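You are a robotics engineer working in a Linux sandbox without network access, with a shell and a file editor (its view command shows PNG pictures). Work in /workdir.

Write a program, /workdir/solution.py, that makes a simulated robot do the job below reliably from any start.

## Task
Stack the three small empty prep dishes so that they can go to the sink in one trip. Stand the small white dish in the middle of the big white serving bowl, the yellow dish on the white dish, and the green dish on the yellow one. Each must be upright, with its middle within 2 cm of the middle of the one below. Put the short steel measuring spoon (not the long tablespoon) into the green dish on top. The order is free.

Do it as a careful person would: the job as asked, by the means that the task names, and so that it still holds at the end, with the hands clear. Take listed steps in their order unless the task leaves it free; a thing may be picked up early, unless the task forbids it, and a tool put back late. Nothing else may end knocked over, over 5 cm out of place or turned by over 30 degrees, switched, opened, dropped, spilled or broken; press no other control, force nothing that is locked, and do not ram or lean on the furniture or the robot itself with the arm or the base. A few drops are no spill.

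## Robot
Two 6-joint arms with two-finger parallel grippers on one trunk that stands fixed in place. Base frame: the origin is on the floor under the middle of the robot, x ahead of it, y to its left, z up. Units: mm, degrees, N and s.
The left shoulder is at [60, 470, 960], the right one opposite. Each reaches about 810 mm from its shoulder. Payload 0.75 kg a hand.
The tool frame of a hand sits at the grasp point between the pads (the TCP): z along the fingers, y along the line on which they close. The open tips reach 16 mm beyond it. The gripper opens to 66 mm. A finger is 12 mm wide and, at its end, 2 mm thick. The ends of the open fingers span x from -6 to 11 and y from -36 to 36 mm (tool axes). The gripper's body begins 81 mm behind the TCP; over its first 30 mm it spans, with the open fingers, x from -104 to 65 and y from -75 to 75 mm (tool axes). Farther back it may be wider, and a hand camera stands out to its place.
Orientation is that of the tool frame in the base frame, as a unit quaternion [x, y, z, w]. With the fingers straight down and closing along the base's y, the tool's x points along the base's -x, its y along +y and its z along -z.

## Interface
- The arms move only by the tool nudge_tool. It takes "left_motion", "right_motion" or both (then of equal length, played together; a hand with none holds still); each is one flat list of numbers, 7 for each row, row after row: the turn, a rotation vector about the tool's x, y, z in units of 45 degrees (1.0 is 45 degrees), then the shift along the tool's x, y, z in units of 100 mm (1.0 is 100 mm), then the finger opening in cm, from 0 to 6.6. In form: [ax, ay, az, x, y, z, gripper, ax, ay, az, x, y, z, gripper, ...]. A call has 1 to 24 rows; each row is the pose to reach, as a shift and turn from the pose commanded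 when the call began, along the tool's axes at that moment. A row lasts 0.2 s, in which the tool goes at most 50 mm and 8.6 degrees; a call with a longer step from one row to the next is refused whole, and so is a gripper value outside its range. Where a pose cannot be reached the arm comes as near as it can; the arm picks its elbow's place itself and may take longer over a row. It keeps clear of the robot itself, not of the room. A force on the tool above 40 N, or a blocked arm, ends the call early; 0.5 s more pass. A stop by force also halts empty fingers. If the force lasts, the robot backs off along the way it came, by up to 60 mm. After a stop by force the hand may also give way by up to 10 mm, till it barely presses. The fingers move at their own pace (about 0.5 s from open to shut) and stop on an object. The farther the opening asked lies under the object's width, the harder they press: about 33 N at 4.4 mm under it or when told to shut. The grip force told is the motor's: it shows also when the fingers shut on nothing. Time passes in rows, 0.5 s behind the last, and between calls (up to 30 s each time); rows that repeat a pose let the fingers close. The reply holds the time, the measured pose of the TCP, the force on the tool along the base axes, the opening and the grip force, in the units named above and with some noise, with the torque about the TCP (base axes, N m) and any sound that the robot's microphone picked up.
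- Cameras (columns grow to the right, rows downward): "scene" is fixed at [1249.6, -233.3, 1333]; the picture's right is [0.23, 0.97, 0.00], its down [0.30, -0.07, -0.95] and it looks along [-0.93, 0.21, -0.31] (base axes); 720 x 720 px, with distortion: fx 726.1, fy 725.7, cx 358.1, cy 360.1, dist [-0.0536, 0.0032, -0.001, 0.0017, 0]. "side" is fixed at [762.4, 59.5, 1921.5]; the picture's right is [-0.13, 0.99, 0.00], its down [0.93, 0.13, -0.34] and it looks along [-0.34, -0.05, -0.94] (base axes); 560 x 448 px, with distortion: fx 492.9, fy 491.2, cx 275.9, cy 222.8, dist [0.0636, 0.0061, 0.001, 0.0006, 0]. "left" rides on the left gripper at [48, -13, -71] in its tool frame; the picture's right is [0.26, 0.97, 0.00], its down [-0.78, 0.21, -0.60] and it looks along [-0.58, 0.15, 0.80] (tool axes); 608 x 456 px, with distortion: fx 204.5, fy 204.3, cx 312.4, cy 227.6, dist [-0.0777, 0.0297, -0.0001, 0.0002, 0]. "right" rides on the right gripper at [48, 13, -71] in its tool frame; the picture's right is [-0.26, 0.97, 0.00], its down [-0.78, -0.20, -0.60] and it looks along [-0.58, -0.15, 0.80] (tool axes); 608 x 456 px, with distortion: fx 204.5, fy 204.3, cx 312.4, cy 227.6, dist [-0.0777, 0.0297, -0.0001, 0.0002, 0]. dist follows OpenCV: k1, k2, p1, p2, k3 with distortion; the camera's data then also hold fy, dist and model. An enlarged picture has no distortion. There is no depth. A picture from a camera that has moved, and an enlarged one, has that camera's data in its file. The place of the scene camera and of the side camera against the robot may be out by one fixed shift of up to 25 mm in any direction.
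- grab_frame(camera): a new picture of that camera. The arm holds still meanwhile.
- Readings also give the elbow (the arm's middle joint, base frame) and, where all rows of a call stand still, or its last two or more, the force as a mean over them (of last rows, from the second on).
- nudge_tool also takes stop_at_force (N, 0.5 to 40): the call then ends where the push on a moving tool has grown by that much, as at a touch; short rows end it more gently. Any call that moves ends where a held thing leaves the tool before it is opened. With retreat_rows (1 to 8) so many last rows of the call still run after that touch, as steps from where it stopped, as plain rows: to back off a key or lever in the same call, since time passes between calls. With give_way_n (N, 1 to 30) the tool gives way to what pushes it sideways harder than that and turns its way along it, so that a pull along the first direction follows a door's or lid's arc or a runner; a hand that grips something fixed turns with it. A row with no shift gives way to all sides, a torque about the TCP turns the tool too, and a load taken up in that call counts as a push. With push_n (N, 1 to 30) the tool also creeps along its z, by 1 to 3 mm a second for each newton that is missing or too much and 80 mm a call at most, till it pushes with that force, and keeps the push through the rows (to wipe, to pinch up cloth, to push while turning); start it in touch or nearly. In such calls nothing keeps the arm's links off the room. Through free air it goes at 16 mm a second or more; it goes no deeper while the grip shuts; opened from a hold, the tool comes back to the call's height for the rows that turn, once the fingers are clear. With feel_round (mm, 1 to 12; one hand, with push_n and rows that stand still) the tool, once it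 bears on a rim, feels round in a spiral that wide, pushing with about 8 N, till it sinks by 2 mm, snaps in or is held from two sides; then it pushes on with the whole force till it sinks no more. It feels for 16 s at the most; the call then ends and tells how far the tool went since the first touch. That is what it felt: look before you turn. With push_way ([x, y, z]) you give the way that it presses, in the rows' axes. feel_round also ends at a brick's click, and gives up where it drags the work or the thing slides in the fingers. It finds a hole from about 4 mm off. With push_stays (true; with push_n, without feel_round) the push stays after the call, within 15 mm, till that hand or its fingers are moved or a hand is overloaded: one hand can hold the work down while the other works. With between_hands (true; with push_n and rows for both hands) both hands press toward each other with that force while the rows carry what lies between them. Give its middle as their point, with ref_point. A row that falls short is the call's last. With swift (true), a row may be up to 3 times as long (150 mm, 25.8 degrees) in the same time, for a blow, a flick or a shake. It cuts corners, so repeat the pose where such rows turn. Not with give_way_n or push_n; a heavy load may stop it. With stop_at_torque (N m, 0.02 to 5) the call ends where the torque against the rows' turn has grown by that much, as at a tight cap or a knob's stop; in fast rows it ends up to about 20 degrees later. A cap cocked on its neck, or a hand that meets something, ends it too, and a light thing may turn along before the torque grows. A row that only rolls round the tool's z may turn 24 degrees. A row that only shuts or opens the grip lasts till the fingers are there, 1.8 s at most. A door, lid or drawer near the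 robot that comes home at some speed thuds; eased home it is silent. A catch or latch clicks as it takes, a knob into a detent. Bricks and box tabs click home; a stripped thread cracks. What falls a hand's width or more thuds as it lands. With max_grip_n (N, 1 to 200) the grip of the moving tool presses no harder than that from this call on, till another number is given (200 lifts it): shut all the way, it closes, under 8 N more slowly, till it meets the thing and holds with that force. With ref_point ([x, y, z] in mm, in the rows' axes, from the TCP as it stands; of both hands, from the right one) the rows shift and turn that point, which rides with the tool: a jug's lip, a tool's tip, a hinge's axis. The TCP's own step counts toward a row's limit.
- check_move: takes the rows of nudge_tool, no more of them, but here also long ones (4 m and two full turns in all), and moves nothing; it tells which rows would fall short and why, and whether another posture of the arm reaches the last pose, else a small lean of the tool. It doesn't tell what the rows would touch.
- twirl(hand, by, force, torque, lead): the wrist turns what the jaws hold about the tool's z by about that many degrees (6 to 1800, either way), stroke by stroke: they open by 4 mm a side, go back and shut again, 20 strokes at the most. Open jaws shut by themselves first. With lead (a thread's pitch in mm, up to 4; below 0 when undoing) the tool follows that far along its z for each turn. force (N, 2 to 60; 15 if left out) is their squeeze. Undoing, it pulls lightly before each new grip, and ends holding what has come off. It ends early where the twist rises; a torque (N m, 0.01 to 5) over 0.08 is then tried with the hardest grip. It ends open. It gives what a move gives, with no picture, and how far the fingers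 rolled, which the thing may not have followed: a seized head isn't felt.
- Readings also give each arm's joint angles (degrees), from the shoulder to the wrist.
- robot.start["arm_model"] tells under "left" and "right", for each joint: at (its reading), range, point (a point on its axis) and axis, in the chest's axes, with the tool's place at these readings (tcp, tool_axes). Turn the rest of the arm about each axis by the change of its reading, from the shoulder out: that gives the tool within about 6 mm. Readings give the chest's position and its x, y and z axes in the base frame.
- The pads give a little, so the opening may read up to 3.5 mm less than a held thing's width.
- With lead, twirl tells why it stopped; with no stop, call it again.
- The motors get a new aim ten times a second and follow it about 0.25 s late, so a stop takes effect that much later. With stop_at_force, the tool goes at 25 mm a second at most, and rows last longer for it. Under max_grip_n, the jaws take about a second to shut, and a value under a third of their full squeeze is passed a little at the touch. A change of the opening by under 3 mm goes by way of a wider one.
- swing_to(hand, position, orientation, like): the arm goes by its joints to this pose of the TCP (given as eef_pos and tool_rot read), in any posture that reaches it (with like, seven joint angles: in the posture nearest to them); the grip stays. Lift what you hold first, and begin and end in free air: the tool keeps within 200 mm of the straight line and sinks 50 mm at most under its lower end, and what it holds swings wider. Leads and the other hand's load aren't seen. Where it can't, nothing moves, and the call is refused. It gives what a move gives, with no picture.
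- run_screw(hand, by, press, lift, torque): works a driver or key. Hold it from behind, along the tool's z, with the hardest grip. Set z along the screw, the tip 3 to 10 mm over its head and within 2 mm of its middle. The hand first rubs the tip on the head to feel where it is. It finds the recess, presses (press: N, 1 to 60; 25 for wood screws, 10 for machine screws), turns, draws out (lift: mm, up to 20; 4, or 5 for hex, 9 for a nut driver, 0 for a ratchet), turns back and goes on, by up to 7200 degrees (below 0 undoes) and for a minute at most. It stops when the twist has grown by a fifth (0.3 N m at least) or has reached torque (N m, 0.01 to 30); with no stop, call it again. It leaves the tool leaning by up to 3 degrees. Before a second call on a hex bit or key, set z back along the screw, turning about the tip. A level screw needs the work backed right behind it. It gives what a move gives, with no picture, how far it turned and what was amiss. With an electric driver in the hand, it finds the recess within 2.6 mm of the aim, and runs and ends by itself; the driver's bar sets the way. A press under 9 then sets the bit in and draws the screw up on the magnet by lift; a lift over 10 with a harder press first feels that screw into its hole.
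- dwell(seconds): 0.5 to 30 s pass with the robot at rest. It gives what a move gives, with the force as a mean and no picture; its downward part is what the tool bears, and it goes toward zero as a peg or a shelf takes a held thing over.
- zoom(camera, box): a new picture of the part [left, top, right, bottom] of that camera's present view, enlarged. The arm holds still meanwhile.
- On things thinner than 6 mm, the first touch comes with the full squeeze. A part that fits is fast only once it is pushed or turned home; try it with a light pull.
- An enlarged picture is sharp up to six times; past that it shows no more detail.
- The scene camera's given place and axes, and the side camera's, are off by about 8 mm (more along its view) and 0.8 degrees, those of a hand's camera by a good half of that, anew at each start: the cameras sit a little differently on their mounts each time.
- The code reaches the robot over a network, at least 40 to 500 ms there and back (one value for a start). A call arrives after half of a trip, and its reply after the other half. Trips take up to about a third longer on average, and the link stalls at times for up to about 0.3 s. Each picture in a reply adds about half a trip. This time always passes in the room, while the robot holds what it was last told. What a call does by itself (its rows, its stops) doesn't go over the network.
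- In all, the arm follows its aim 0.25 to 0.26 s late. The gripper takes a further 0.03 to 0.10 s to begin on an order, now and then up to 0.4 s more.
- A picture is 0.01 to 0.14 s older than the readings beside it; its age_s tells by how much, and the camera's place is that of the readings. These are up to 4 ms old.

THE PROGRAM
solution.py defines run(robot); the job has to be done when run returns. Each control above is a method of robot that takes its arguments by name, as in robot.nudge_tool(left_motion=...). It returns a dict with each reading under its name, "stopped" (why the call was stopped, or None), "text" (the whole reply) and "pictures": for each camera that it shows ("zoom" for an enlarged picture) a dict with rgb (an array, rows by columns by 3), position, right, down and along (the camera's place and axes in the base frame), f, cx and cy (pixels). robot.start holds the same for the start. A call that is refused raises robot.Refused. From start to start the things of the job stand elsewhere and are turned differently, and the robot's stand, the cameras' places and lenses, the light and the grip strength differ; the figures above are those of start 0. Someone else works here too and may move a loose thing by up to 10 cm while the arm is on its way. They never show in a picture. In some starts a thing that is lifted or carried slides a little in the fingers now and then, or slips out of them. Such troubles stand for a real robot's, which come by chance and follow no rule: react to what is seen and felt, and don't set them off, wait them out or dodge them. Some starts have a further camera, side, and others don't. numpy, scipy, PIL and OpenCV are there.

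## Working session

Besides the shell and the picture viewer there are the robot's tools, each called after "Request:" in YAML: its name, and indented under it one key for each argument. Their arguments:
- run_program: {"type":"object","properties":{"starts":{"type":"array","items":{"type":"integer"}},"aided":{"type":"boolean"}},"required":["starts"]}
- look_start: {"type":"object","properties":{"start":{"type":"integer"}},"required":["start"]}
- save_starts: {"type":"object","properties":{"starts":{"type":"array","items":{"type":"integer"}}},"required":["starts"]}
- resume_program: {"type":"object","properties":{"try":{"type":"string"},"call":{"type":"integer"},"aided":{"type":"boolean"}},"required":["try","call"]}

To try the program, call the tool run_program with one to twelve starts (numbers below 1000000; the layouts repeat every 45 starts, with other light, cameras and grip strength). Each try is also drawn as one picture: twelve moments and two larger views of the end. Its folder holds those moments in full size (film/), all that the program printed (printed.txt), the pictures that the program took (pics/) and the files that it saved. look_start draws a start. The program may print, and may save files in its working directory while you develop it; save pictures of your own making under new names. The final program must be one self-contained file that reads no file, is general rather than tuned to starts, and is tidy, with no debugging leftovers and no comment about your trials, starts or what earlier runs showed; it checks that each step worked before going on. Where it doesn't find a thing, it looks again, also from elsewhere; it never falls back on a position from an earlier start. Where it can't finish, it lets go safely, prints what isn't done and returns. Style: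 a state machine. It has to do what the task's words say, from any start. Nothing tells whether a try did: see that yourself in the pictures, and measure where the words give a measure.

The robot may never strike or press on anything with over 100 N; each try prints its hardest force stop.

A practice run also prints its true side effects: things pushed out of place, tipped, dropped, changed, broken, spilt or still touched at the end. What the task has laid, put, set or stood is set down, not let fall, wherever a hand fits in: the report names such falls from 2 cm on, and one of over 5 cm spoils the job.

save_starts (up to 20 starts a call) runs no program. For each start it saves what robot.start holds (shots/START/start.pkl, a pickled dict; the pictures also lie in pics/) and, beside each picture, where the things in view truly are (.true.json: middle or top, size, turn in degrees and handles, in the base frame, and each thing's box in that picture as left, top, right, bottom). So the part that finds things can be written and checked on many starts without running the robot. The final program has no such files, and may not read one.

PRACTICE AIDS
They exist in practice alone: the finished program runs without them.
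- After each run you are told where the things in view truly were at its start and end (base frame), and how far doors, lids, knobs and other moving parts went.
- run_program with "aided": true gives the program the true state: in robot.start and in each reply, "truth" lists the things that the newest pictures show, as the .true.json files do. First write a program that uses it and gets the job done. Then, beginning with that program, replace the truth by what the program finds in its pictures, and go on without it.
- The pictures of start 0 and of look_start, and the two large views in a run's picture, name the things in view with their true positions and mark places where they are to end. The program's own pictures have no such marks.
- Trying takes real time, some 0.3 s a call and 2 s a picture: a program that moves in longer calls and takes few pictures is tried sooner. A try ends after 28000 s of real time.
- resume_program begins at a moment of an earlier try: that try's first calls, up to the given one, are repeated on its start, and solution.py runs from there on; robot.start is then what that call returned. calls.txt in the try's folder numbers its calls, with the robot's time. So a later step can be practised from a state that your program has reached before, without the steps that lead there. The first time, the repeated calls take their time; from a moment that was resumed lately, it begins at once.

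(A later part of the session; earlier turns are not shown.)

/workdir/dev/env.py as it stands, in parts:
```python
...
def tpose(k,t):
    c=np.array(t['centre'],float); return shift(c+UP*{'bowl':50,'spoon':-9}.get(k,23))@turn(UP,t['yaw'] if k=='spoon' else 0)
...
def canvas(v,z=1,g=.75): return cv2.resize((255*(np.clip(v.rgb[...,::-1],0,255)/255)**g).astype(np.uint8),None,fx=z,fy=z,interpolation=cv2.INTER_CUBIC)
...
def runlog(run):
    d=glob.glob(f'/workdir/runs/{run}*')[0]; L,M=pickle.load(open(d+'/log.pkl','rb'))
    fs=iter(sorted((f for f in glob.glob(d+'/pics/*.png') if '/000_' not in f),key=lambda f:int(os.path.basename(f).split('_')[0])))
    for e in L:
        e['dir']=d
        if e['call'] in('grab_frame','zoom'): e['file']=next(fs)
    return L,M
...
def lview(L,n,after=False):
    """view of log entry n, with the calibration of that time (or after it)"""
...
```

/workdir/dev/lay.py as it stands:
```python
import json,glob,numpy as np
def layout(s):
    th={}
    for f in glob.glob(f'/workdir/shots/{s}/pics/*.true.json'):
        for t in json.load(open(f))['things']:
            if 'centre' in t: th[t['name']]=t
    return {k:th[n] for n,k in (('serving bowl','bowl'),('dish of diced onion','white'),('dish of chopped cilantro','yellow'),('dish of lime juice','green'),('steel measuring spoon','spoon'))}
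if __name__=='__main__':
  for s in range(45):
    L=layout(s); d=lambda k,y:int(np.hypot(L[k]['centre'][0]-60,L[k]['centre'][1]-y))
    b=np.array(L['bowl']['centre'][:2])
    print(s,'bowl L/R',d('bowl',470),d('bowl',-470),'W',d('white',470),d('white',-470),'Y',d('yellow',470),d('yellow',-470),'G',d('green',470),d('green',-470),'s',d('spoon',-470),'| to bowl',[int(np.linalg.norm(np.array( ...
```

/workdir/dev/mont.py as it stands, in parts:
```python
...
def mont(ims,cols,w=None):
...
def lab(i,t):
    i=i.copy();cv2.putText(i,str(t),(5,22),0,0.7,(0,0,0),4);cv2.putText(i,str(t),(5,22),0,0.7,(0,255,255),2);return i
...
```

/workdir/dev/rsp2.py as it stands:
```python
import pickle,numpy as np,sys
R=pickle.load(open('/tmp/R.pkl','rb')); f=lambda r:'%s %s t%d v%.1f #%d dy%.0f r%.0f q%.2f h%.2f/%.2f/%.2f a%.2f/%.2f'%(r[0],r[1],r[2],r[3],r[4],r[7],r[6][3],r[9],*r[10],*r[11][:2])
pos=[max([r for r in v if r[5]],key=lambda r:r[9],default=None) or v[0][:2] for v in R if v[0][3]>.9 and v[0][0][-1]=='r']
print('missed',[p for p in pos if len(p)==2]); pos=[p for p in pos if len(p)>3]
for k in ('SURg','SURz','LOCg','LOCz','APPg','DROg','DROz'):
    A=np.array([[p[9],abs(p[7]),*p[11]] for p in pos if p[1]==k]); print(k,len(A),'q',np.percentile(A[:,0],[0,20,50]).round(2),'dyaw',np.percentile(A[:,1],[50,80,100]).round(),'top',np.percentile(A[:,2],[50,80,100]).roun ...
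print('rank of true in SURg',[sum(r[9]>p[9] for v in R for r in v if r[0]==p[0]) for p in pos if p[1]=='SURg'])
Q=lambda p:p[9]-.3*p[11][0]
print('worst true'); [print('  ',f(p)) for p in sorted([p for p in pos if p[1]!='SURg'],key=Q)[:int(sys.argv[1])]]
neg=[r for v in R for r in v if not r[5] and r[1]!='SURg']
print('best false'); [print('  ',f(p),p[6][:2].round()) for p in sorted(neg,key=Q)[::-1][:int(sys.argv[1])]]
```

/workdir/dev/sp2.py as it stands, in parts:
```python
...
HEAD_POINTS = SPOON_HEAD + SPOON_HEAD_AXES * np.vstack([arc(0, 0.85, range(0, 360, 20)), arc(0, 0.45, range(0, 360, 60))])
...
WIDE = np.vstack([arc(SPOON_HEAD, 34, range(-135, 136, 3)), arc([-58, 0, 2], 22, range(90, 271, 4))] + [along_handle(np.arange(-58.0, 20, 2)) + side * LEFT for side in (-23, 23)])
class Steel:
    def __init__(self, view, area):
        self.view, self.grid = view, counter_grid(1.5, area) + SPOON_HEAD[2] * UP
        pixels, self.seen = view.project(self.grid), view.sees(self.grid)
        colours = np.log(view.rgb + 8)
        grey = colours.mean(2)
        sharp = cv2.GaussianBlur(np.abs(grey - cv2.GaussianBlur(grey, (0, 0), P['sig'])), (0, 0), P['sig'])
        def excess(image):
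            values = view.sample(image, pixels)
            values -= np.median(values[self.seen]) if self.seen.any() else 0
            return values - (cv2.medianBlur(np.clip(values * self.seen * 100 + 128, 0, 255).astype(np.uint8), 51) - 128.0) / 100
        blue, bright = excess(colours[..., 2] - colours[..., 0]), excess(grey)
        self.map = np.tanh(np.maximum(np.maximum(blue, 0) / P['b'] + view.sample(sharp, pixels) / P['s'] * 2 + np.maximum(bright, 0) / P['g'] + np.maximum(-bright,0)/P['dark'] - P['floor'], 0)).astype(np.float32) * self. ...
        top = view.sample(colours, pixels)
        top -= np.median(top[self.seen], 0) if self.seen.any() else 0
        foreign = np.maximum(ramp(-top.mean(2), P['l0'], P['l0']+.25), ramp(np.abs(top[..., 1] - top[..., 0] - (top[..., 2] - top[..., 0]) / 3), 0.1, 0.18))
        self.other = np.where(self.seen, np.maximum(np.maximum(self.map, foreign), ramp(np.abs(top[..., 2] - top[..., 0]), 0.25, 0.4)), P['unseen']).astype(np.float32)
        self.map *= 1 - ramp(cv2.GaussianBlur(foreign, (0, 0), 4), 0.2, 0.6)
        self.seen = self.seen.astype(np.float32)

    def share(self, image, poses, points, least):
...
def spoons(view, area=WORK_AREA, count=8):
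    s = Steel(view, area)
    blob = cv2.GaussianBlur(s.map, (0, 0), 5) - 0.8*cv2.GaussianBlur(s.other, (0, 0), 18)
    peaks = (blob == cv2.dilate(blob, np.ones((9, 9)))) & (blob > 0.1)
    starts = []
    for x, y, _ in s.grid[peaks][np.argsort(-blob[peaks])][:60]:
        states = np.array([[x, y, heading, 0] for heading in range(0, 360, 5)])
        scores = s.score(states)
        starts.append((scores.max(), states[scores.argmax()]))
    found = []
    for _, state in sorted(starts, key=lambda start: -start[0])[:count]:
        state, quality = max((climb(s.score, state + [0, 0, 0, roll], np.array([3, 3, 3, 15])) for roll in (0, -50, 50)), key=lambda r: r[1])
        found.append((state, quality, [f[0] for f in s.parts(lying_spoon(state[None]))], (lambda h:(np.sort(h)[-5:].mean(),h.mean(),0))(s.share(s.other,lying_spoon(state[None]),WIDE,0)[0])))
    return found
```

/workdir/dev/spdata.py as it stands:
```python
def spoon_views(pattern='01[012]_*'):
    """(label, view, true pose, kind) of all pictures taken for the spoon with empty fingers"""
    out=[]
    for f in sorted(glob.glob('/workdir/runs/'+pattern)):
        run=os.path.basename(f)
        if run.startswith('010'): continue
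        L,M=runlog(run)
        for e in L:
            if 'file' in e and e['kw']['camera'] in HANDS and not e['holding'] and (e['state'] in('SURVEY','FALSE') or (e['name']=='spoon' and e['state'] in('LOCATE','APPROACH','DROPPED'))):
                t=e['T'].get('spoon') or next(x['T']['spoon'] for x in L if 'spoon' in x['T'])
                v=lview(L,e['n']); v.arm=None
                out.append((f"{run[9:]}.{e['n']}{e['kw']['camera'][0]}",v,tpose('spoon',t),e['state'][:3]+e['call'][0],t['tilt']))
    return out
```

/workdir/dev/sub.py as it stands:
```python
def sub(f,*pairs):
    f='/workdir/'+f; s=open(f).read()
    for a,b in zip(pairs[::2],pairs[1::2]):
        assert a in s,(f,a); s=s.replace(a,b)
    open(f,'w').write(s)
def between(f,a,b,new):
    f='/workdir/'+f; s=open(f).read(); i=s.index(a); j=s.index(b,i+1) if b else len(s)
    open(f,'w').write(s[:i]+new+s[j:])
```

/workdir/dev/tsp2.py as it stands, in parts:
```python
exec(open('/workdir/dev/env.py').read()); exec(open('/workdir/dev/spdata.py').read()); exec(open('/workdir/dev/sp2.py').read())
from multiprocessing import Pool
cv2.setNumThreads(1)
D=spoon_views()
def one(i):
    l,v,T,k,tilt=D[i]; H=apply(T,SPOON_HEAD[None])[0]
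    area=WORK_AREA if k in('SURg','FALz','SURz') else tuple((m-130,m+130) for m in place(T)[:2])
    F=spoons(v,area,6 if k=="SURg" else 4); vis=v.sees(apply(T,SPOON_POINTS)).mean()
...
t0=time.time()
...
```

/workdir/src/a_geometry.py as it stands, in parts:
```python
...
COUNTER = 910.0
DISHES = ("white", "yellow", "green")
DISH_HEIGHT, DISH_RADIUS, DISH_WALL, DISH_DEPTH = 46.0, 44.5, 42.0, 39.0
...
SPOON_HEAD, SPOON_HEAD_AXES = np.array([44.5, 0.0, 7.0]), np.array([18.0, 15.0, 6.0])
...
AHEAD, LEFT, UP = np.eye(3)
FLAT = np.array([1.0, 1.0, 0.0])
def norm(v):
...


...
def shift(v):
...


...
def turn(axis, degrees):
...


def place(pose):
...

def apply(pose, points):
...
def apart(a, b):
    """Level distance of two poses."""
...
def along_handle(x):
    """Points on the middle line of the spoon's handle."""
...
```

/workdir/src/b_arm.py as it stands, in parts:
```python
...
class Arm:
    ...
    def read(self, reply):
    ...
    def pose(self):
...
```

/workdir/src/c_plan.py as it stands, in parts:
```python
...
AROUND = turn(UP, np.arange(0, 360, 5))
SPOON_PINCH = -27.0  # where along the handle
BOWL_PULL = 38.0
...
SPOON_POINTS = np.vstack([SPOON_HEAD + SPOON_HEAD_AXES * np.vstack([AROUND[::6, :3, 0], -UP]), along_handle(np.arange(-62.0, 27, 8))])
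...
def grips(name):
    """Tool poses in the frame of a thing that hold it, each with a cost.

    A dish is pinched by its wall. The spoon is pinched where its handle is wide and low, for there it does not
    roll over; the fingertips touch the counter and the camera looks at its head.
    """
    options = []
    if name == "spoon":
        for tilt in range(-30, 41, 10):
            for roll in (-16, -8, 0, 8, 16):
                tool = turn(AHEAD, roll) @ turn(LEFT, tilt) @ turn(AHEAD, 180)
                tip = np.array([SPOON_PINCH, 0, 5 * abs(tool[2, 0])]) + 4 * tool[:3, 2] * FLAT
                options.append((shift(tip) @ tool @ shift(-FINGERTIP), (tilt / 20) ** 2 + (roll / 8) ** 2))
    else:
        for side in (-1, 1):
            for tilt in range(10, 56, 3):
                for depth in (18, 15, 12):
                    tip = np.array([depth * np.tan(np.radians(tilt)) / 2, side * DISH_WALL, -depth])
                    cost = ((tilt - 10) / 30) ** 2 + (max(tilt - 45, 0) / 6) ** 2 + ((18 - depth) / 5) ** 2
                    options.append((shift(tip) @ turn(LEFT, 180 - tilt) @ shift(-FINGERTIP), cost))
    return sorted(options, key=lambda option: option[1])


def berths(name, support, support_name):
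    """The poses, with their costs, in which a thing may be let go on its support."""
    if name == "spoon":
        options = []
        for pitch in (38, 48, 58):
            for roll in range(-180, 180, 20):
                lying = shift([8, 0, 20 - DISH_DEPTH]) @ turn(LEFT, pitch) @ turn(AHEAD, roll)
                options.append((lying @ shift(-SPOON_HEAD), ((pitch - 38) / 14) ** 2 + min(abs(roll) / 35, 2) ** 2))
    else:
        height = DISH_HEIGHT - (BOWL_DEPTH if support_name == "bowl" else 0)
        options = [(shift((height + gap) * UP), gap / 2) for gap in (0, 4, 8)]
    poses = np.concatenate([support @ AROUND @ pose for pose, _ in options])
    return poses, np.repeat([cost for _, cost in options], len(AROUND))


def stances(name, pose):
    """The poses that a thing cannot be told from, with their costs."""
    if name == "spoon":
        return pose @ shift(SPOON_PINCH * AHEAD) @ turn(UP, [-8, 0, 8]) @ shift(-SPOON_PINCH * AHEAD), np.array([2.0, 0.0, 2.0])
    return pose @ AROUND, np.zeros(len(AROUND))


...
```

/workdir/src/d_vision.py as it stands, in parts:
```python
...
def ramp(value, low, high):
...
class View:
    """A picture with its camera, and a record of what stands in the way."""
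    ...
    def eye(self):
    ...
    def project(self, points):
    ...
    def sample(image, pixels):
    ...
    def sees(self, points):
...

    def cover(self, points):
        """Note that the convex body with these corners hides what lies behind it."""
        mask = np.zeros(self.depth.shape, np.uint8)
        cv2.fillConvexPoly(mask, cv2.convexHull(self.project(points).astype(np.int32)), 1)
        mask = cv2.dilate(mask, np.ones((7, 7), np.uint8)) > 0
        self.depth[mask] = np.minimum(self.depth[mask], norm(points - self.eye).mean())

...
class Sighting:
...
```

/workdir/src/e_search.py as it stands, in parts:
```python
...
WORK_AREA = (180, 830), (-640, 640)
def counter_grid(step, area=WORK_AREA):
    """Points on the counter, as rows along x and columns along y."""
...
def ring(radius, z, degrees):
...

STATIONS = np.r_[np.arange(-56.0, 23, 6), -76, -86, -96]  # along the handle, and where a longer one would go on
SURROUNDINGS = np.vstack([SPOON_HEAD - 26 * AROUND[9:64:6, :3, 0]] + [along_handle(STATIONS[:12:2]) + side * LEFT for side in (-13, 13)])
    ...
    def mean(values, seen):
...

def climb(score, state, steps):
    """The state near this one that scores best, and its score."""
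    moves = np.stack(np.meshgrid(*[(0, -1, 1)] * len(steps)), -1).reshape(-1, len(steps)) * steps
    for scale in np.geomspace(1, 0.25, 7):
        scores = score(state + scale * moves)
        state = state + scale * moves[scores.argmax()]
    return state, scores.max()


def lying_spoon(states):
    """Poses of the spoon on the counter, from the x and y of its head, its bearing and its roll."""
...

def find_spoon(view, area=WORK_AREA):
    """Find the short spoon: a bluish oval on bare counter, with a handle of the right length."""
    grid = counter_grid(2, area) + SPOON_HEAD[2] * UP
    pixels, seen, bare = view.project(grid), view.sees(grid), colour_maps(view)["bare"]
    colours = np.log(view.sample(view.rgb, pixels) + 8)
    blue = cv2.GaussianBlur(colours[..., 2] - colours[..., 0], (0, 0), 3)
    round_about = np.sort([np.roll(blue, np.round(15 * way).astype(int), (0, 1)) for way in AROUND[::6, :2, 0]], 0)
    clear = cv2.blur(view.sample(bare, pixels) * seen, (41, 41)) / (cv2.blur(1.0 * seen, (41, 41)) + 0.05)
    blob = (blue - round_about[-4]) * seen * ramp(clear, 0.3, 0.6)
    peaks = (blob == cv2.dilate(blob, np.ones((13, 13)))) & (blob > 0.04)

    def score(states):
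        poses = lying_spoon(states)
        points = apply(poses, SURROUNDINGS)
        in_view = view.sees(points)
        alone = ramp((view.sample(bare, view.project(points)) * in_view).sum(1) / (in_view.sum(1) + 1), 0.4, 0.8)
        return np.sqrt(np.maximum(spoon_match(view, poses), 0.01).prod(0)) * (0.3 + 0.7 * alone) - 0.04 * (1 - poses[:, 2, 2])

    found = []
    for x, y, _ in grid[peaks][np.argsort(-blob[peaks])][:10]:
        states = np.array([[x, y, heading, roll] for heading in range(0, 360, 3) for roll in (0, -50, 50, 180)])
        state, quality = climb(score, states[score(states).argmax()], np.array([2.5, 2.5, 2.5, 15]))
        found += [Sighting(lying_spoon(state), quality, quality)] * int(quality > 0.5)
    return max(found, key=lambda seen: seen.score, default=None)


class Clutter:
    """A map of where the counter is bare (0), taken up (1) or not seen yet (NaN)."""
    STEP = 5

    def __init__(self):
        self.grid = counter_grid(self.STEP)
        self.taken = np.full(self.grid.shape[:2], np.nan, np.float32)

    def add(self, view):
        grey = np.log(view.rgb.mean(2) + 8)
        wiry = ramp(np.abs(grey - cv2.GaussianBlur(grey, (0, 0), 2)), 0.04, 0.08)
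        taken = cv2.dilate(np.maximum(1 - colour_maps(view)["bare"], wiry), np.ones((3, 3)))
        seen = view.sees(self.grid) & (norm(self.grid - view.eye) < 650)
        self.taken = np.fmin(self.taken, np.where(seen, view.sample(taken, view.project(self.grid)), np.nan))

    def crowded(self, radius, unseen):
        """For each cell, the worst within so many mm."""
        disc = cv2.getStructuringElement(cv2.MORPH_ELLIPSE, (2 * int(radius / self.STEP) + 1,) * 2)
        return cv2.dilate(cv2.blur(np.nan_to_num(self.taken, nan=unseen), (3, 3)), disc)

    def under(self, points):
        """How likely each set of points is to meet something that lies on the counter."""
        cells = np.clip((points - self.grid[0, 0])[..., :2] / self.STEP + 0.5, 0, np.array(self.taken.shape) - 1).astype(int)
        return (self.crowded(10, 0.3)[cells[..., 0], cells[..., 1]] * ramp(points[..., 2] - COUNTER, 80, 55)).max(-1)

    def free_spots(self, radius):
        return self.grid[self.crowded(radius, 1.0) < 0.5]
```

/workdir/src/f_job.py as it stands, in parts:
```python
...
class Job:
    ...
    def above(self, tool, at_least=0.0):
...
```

```bash
cd /workdir; python - <<'E'
s=open('dev/sp2.py').read()
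s=s.replace("        self.seen = self.seen.astype","        self.glint = cv2.dilate(np.minimum(bright / 0.35, blue / 0.3).clip(0, 1).astype(np.float32) * self.seen, np.ones((3, 3)))\n        self.seen = self.seen.astype")
s=s.replace("(lambda h:(np.sort(h)[-5:].mean(),h.mean(),0))(s.share(s.other,lying_spoon(state[None]),WIDE,0)[0])","(np.sort(s.share(s.map,lying_spoon(state[None]),WIDE,0)[0])[-5:].mean(),s.share(s.glint,lying_spoon(state[None]),HEAD_POINTS,0)[0].max(),0)")
open('dev/sp2.py','w').write(s)
E
sed -i "s/Q=lambda p:.*/Q=lambda p:p[9]-.2*p[11][0]+.3*p[11][1]/; s/'top',np.percentile(A\[:,2\],\[50,80,100\]).round(2),'mean',np.percentile(A\[:,3\],\[50,80,100\])/'top',np.percentile(A[:,2],[50,80,100]).round(2),'glint',np.percentile(A[:,3],[0,20,50])/" dev/rsp2.py
export OMP_NUM_THREADS=1; python dev/tsp2.py 2>&1 | tail -3; python dev/rsp2.py 9 | grep -v rank
```

```text
16.563297510147095
missed [('7.2r', 'SURg'), ('62.8r', 'SURg')]
SURg 14 q [0.4  0.5  0.54] dyaw [2. 3. 5.] top [0.52 0.71 0.98] glint [0.26 0.88 0.99]
SURz 17 q [0.25 0.58 0.69] dyaw [ 3.  5. 31.] top [0.35 0.61 0.96] glint [1. 1. 1.]
LOCg 15 q [0.33 0.49 0.67] dyaw [ 2.  3. 12.] top [0.47 0.91 0.98] glint [0.33 0.97 1.  ]
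LOCz 15 q [0.48 0.61 0.7 ] dyaw [2. 4. 6.] top [0.36 0.76 0.95] glint [1. 1. 1.]
APPg 22 q [0.49 0.56 0.61] dyaw [3. 5. 6.] top [0.57 0.63 0.69] glint [0.99 1.   1.  ]
DROg 8 q [0.42 0.52 0.62] dyaw [2. 3. 6.] top [0.52 0.55 0.68] glint [0.6  0.77 1.  ]
DROz 8 q [0.42 0.57 0.68] dyaw [3. 5. 7.] top [0.36 0.49 0.72] glint [0.8  0.95 1.  ]
worst true
   46.14r LOCg t0 v1.0 #0 dy12 r9 q0.33 h0.95/0.86/0.44 a0.96/1.00
   46.11r SURz t0 v0.9 #0 dy5 r12 q0.33 h0.81/0.90/0.40 a0.93/1.00
   62.11r SURz t0 v1.0 #0 dy31 r-5 q0.25 h0.65/0.20/0.09 a0.31/1.00
   61.30r DROg t51 v1.0 #0 dy-1 r-5 q0.42 h0.74/0.67/0.22 a0.55/0.62
   53.32r DROg t51 v1.0 #0 dy4 r-27 q0.47 h0.86/0.84/0.29 a0.55/0.60
   62.14r LOCg t0 v1.0 #0 dy-0 r-5 q0.49 h0.99/0.89/0.34 a0.90/0.82
   47.14r LOCg t0 v1.0 #0 dy-5 r-7 q0.56 h0.98/0.85/0.27 a0.35/0.33
   49.14r LOCg t0 v1.0 #0 dy-0 r-5 q0.49 h0.97/0.86/0.33 a0.98/1.00
   46.15r LOCz t0 v1.0 #0 dy3 r5 q0.48 h0.83/0.92/0.30 a0.94/1.00
best false
   52.4l FALz t0 v0.0 #2 dy6 r33 q0.59 h0.80/0.98/0.22 a0.99/1.00 [783. 353.]
   61.10r SURz t0 v1.0 #1 dy175 r15 q0.52 h0.63/0.89/0.18 a0.66/1.00 [ 382. -223.]
   46.3l FALz t0 v0.0 #0 dy89 r15 q0.59 h0.76/0.92/0.19 a0.89/0.91 [607. 310.]
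   52.4l FALz t0 v0.0 #0 dy-75 r26 q0.56 h0.68/0.91/0.18 a0.99/1.00 [744. 277.]
   46.4l FALz t0 v0.0 #0 dy84 r21 q0.56 h0.84/0.90/0.23 a0.99/1.00 [603. 282.]
   47.4l FALz t0 v0.0 #0 dy16 r-21 q0.68 h0.91/0.93/0.18 a0.94/0.53 [677. 397.]
   61.4l FALz t0 v0.0 #0 dy-179 r6 q0.40 h0.95/0.68/0.31 a0.28/1.00 [431. 389.]
   58.33r DROz t0 v1.0 #1 dy173 r44 q0.54 h0.80/0.94/0.24 a1.00/1.00 [ 353. -221.]
   48.20r APPg t0 v0.8 #1 dy-173 r-35 q0.46 h0.68/0.95/0.26 a0.77/1.00 [ 466. -270.]
```

```bash
cd /workdir; python - <<'E'
s=open('dev/sp2.py').read()
a=s.index("(np.sort(s.share(s.map"); b=s.index("\n",a)
s=s[:a]+"(stray(s,lying_spoon(state),.6),stray(s,lying_spoon(state),.75),0)))"+s[b:]
s+='''
def stray(s, pose, level):
    labels = cv2.connectedComponents((s.map > level).astype(np.uint8))[1]
    local = (s.grid - place(pose)) @ pose[:3, :3]
    off = np.hypot(np.maximum(np.abs(local[..., 0]) - 48, 0), norm(local[..., 1:] - [0, 7]))
    joined = np.isin(labels, labels[off < 8]) & (labels > 0)
    return (joined & (off > 28)).sum() / max(joined.sum(), 1)
'''
open('dev/sp2.py','w').write(s)
E
sed -i "s/Q=lambda p:.*/Q=lambda p:p[9]-1.*p[11][0]/; s/np.percentile(A\[:,3\],\[0,20,50\])/np.percentile(A[:,3],[50,80,100])/" dev/rsp2.py
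export OMP_NUM_THREADS=1; python dev/tsp2.py 2>&1 | tail -3; python dev/rsp2.py 9 | grep -v rank; python - <<'E'
import pickle
R=pickle.load(open('/tmp/R.pkl','rb'))
print([(r[0],round(r[9],2),round(r[11][0],2),round(r[11][1],2)) for r in sorted([r for v in R for r in v if not r[5] and r[1]=='FALz'],key=lambda r:-r[9])[:9]].__repr__().replace('np.float64','').replace('np.float32',''))
E
```

```text
27.558122396469116
missed [('7.2r', 'SURg'), ('62.8r', 'SURg')]
SURg 14 q [0.4  0.5  0.54] dyaw [2. 3. 5.] top [0.   0.   0.68] glint [0.   0.   0.17]
SURz 17 q [0.25 0.58 0.69] dyaw [ 3.  5. 31.] top [0.   0.   0.26] glint [0.   0.   0.22]
LOCg 15 q [0.33 0.49 0.67] dyaw [ 2.  3. 12.] top [0.   0.03 0.59] glint [0.   0.01 0.33]
LOCz 15 q [0.48 0.61 0.7 ] dyaw [2. 4. 6.] top [0.  0.  0.2] glint [0.   0.   0.05]
APPg 22 q [0.49 0.56 0.61] dyaw [3. 5. 6.] top [0.   0.   0.11] glint [0. 0. 0.]
DROg 8 q [0.42 0.52 0.62] dyaw [2. 3. 6.] top [0. 0. 0.] glint [0. 0. 0.]
DROz 8 q [0.42 0.57 0.68] dyaw [3. 5. 7.] top [0. 0. 0.] glint [0. 0. 0.]
worst true
   46.14r LOCg t0 v1.0 #0 dy12 r9 q0.33 h0.95/0.86/0.44 a0.59/0.16
   49.14r LOCg t0 v1.0 #0 dy-0 r-5 q0.49 h0.97/0.86/0.33 a0.50/0.33
   46.11r SURz t0 v0.9 #0 dy5 r12 q0.33 h0.81/0.90/0.40 a0.26/0.22
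   62.11r SURz t0 v1.0 #0 dy31 r-5 q0.25 h0.65/0.20/0.09 a0.00/0.00
   46.15r LOCz t0 v1.0 #0 dy3 r5 q0.48 h0.83/0.92/0.30 a0.20/0.05
   62.14r LOCg t0 v1.0 #0 dy-0 r-5 q0.49 h0.99/0.89/0.34 a0.15/0.04
   49.15r LOCz t0 v1.0 #0 dy0 r-12 q0.58 h0.86/0.71/0.15 a0.19/0.00
   61.31r DROz t51 v1.0 #0 dy6 r14 q0.42 h0.52/0.49/0.07 a0.00/0.00
   61.30r DROg t51 v1.0 #0 dy-1 r-5 q0.42 h0.74/0.67/0.22 a0.00/0.00
best false
   58.33r DROz t0 v1.0 #1 dy173 r44 q0.54 h0.80/0.94/0.24 a0.00/0.00 [ 353. -221.]
   58.10r SURz t0 v1.0 #1 dy-174 r-44 q0.53 h0.77/0.96/0.24 a0.00/0.00 [ 352. -202.]
   6.118r LOCz t0 v1.0 #1 dy-173 r-41 q0.52 h0.78/0.97/0.26 a0.00/0.00 [ 380. -323.]
   61.10r SURz t0 v1.0 #1 dy175 r15 q0.52 h0.63/0.89/0.18 a0.00/0.00 [ 382. -223.]
   58.13r LOCz t0 v1.0 #1 dy-173 r-44 q0.51 h0.79/0.96/0.27 a0.00/0.00 [ 348. -202.]
   6.3r SURz t0 v1.0 #1 dy-177 r-34 q0.49 h0.80/0.97/0.29 a0.00/0.00 [ 388. -312.]
   57.12r LOCg t0 v1.0 #1 dy-176 r-31 q0.49 h0.69/0.93/0.24 a0.00/0.00 [ 482. -202.]
   56.31r DROz t0 v1.0 #1 dy-173 r-5 q0.50 h0.68/0.83/0.19 a0.02/0.00 [ 462. -109.]
   52.14r LOCz t0 v1.0 #1 dy-178 r22 q0.48 h0.79/0.94/0.29 a0.00/0.00 [ 605. -312.]
[('47.4l', (0.68), (0.51), (0.47)), ('52.4l', (0.59), (0.51), (0.48)), ('46.3l', (0.59), (0.27), (0.25)), ('46.4l', (0.56), (0.6), (0.53)), ('52.4l', (0.56), (0.82), (0.85)), ('46.4l', (0.51), (0.74), (0.73)), ('49.3l', (0.48), (0.39), (0.35)), ('46.4l', (0.48), (0.8), (0.78)), ('52.4l', (0.47), (0.68), (0.65))]
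```

```bash
cd /workdir; cat > /tmp/v.py <<'E'
exec(open('/workdir/dev/env.py').read())
ims=[]
for run in ('012_start46','012_start48','012_start52','012_start61'):
    L,M=runlog(run); e=[e for e in L if 'file' in e and e['holding']][0]; v=lview(L,e['n'])
    ims.append(lab(canvas(v)[:260,140:460],f"{run[9:]} {v.opening}"))
for run in ('011_start0','011_start6','011_start10','011_start32'):
    L,M=runlog(run); E=[e for e in L if 'file' in e and e['name']=='spoon']
    e=[e for e in E if e['state']=='SET_DOWN'][-1]; ims.append(lab(canvas(lview(L,e['n']))[:260,140:460],run[9:]+' near'))
for run in ('011_start0','011_start6','011_start10','011_start32'):
    L,M=runlog(run); e=[e for e in L if 'file' in e][-1]; v=lview(L,e['n']); p=v.project(place(e['things']['green'])[None])[0]
    ims.append(lab(cv2.getRectSubPix(canvas(v,1.6),(320,260),tuple(map(float,p*1.6))),run[9:]+' end'))
cv2.imwrite('/tmp/a.png',mont(ims,4))
E
python /tmp/v.py
```

```text
(no output)
```

View /tmp/a.png

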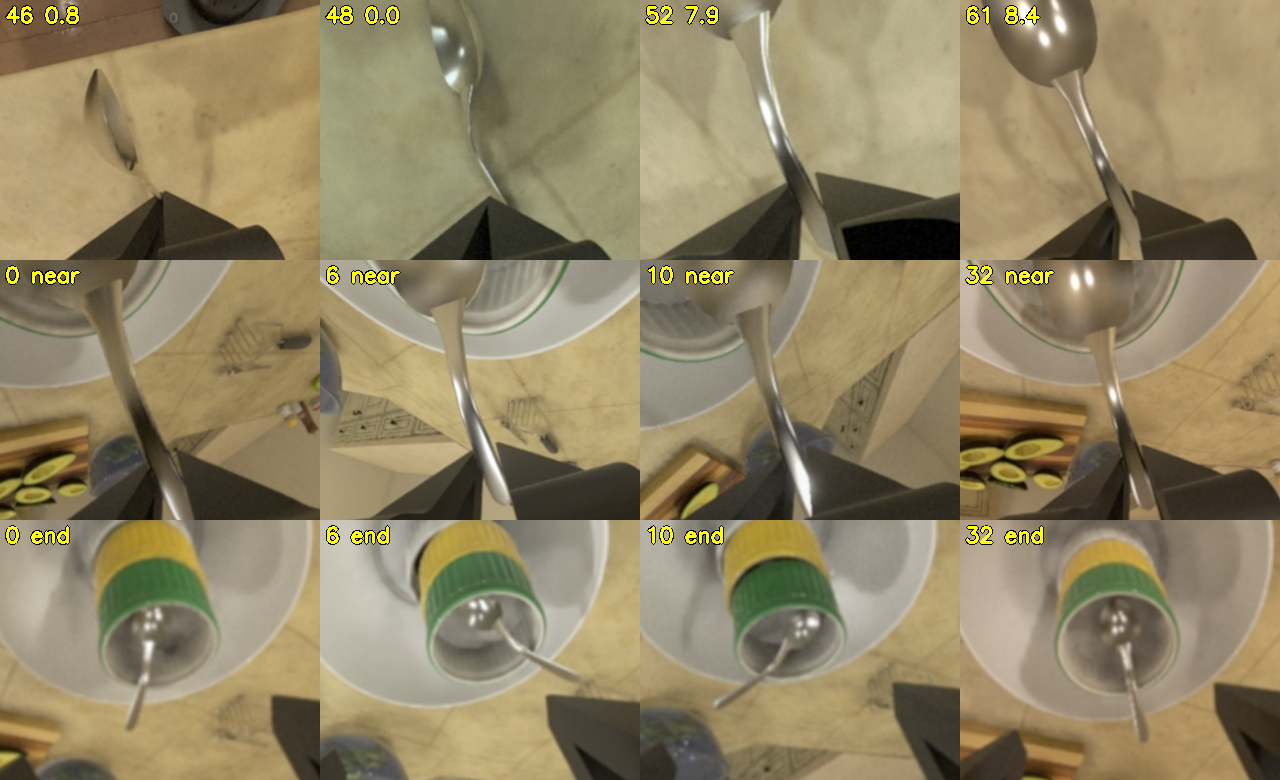

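```bash
cd /workdir; cat > /tmp/e.py <<'E'
exec(open('/workdir/dev/sub.py').read())
between('src/e_search.py','STATIONS = ','def climb','''HEAD_POINTS = SPOON_HEAD + SPOON_HEAD_AXES * np.vstack([ring(0.85, 0, range(0, 360, 20)), ring(0.45, 0, range(0, 360, 60))])
HANDLE_POINTS = along_handle(np.arange(-60.0, 25, 3))
# All round the spoon, and where a longer handle would go on.
HALO_POINTS = np.vstack([SPOON_HEAD + ring(25, 0, range(-135, 136, 9)), HANDLE_POINTS[0] + ring(14, 0, range(90, 271, 30)),
                         HANDLE_POINTS[:-2] - 12 * LEFT, HANDLE_POINTS[:-2] + 12 * LEFT, along_handle(np.arange(-96.0, -74, 4))])


def blur(image, sigma):
    return cv2.GaussianBlur(image, (0, 0), sigma)


def sharpness(view):
    """How much the brightness changes from pixel to pixel."""
    grey = np.log(view.rgb + 8).mean(2)
    return blur(np.abs(grey - blur(grey, 1.5)), 1.5)


class SteelMap:
    """A level plane seen from above. Steel shows on it by sharp edges, by being bluer than the counter, and by glints."""
    STEP = 1.5

    def __init__(self, view, area, level=COUNTER):
        self.eye, self.grid = view.eye, counter_grid(self.STEP, area) + (level - COUNTER + SPOON_HEAD[2]) * UP
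        pixels, seen = view.project(self.grid), view.sees(self.grid)
        colours = np.log(view.sample(view.rgb, pixels) + 8)
        colours = (colours - np.median(colours[seen] if seen.any() else colours[0], 0)) * seen[..., None]
        green, blue, grey = colours[..., 1] - colours[..., 0], colours[..., 2] - colours[..., 0], colours.mean(2)
        bluer, brighter = (values + 1.28 - cv2.medianBlur(np.clip(100 * values + 128, 0, 255).astype(np.uint8), 51) / 100
                           for values in (blue, grey))
        signs = np.maximum(bluer, 0) / 0.14 + np.maximum(brighter / 0.25, -brighter / 0.6) + view.sample(sharpness(view), pixels) / 0.035
        steel = np.tanh(np.maximum(signs - 0.25, 0)) * seen
        foreign = np.maximum(ramp(-grey, 0.55, 0.8), ramp(np.abs(green - blue / 3), 0.1, 0.18))
        self.seen = seen.astype(np.float32)
        self.steel = (steel * ramp(blur(foreign, 4), 0.6, 0.2)).astype(np.float32)
        self.taken = np.where(seen, np.max([steel, foreign, ramp(np.abs(blue), 0.25, 0.4)], 0), 0.35).astype(np.float32)

    def mean(self, image, poses, points):
        points = apply(poses, points) - self.eye
        points = self.eye + points * (self.grid[0, 0, 2] - self.eye[2]) / points[..., 2:]
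        return View.sample(image, (points - self.grid[0, 0])[..., 1::-1] / self.STEP).mean(1)

    def match(self, poses):
        """How well a spoon in each of these poses fits: steel at its head and handle, nothing round about."""
        head, handle = (self.mean(self.steel, poses, points) / np.maximum(self.mean(self.seen, poses, points), 0.7)
                        for points in (HEAD_POINTS, HANDLE_POINTS))
        return np.sqrt(np.maximum(head, 0.1) * handle) - 1.3 * self.mean(self.taken, poses, HALO_POINTS)

    def overhang(self, pose):
        """The share of the steel joined to a spoon in this pose that lies outside it, as with a fork or a longer spoon."""
        pieces = cv2.connectedComponents((self.steel > 0.75).astype(np.uint8))[1]
        local = (self.grid - place(pose)) @ pose[:3, :3]
        off = np.hypot(np.maximum(np.abs(local[..., 0]) - 48, 0), norm(local[..., 1:] - SPOON_HEAD[1:]))
        joined = np.isin(pieces, pieces[off < 8]) & (pieces > 0)
        return (joined & (off > 28)).sum() / max(joined.sum(), 1)

    def blobs(self, count):
        contrast = blur(self.steel, 5) - 0.8 * blur(self.taken, 18)
        peaks = (contrast == cv2.dilate(contrast, np.ones((9, 9)))) & (contrast > 0.1)
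        return self.grid[peaks][np.argsort(-contrast[peaks])][:count]


''')
between('src/e_search.py','def find_spoon','class Clutter','''def search_spoon(view, area):
    """The places that look like the short spoon, the best first; one that lies on its side is given as if it lay flat."""
    plane = SteelMap(view, area)

    def score(states):
        poses = lying_spoon(states)
        return plane.match(poses) - 0.03 * (1 - poses[:, 2, 2])

    starts, found = [], []
    for x, y, _ in plane.blobs(60):
        states = np.array([[x, y, heading, 0] for heading in range(0, 360, 5)])
        scores = score(states)
        starts.append((scores.max(), states[scores.argmax()]))
    for _, start in sorted(starts, key=lambda start: -start[0])[:6]:
        fits = [climb(score, start + [0, 0, 0, roll], np.array([3, 3, 3, 15])) for roll in (0, -50, 50)]
        state, quality = max(fits, key=lambda fit: fit[1])
        pinch = apply(lying_spoon(state), SPOON_PINCH[None])[0]
        flat = shift(pinch * FLAT + COUNTER * UP) @ turn(UP, state[2]) @ shift(-SPOON_PINCH * FLAT)
        found.append(Sighting(flat, quality, quality - plane.overhang(lying_spoon(state))))
    return sorted(found, key=lambda seen: -seen.score)


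def glint(view, dish):
    """How much sharp contrast there is on a dish's floor: little on bare glaze, much on steel."""
    floor = apply(dish, np.vstack([ring(radius, 8 - DISH_DEPTH, range(0, 360, 10)) for radius in range(2, 29, 2)]))
    return np.percentile(view.sample(sharpness(view), view.project(floor)), 90)


''')
sub('src/e_search.py','cv2.GaussianBlur(grey, (0, 0), 2)','blur(grey, 2)')
sub('src/c_plan.py','SPOON_PINCH = -27.0  # where along the handle','SPOON_PINCH = along_handle(np.array(-27.0))',
'np.array([SPOON_PINCH, 0, 5 * abs(tool[2, 0])]) + 4 * tool[:3, 2] * FLAT','(SPOON_PINCH + 4 * tool[:3, 2]) * FLAT + 5 * abs(tool[2, 0]) * UP',
'shift([8, 0, 20 - DISH_DEPTH])','shift([17, 0, 20 - DISH_DEPTH])',
'pose @ shift(SPOON_PINCH * AHEAD) @ turn(UP, [-8, 0, 8]) @ shift(-SPOON_PINCH * AHEAD)','pose @ shift(SPOON_PINCH) @ turn(UP, [-8, 0, 8]) @ shift(-SPOON_PINCH)')
sub('src/d_vision.py','''    def cover(self, points):''','''    def frame(self, points):
        """The part of the picture that holds these points: left, top, right, bottom."""
        pixels, size = self.project(points), np.array(self.depth.shape[::-1])
        low = np.clip(pixels.min(0), 0, size - 30)
        return [int(value) for value in (*low, *np.clip(pixels.max(0), low + 30, size))]

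    def cover(self, points):''')
E
python /tmp/e.py; cat > /tmp/v.py <<'E'
exec(open('/workdir/dev/env.py').read()); exec(open('/workdir/dev/spdata.py').read())
from multiprocessing import Pool
cv2.setNumThreads(1); D=spoon_views()
def one(i):
    l,v,T,k,tilt=D[i]; area=WORK_AREA if k in('SURg','FALz') or not v.sees(place(T)[None])[0] else tuple((m-130,m+130) for m in place(T)[:2])
    F=search_spoon(v,area); vis=v.sees(apply(T,SPOON_POINTS)).mean()
    if not F: return l,k,vis,None,0
    f=F[0]; return l,k,vis,apart(f.pose,T)<40 and f.pose[:3,0]@T[:3,0]>.9,f.score
with Pool(2) as p: R=p.map(one,range(len(D)))
for k in ('SURg','SURz','LOCg','LOCz','APPg','DROg','DROz','FALz'):
    print(k,'true',np.sort([100*r[4] for r in R if r[1]==k and r[3]]).astype(int)[:14],'false',[(r[0],int(100*r[4]),'v%.1f'%r[2]) for r in sorted(R,key=lambda r:-r[4]) if r[1]==k and not r[3] and (r[4]>.3)][:7])
for run in ('011_start0','011_start6','011_start10','011_start32'):
    L,M=runlog(run); E=[e for e in L if 'file' in e and e['state']=='INSPECT']
    print(run,[round(float(glint(lview(L,e['n'],True),tpose(k,e['T'][k]))),3) for e in E[-4:] for k in [max(DISHES,key=lambda k:e['T'][k]['centre'][2])]])
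E
export OMP_NUM_THREADS=1; python /tmp/v.py
```

```text
SURg true [48 49 50 50 50 51 56 57 58 60 60 65 66] false [('0.6l', 61, 'v1.0'), ('10.2r', 54, 'v1.0'), ('52.3l', 51, 'v0.0'), ('58.2l', 49, 'v1.0'), ('49.8r', 48, 'v1.0'), ('49.2l', 48, 'v0.5'), ('47.8r', 48, 'v1.0')]
SURz true [48 53 56 65 67 68 68 69 69 73 74 74 74 76] false [('32.7l', 41, 'v0.0'), ('7.3r', 34, 'v0.0'), ('54.11r', 33, 'v0.3')]
LOCg true [47 49 56 60 63 66 67 68 69 69 72 73 75] false [('54.14r', 37, 'v0.8')]
LOCz true [31 42 58 59 61 66 68 68 69 70 71 72 73 76] false []
APPg true [41 43 48 49 49 50 52 54 54 54 58 59 59 60] false [('6.122r', 55, 'v1.0')]
DROg true [42 47 57 58 62 62 66 72 72] false []
DROz true [52 63 67 68 68 69 76 81] false [('61.31r', 46, 'v1.0')]
FALz true [] false [('46.9r', 42, 'v0.0'), ('61.4l', 40, 'v0.0'), ('46.3l', 40, 'v0.0'), ('49.10r', 39, 'v0.0'), ('47.10r', 39, 'v0.0'), ('58.4l', 38, 'v0.0'), ('58.3l', 37, 'v0.0')]
011_start0 [0.024, 0.054, 0.048, 0.129]
011_start6 [0.022, 0.029, 0.063, 0.113]
011_start10 [0.031, 0.042, 0.07, 0.123]
011_start32 [0.012, 0.012, 0.013, 0.149]
```

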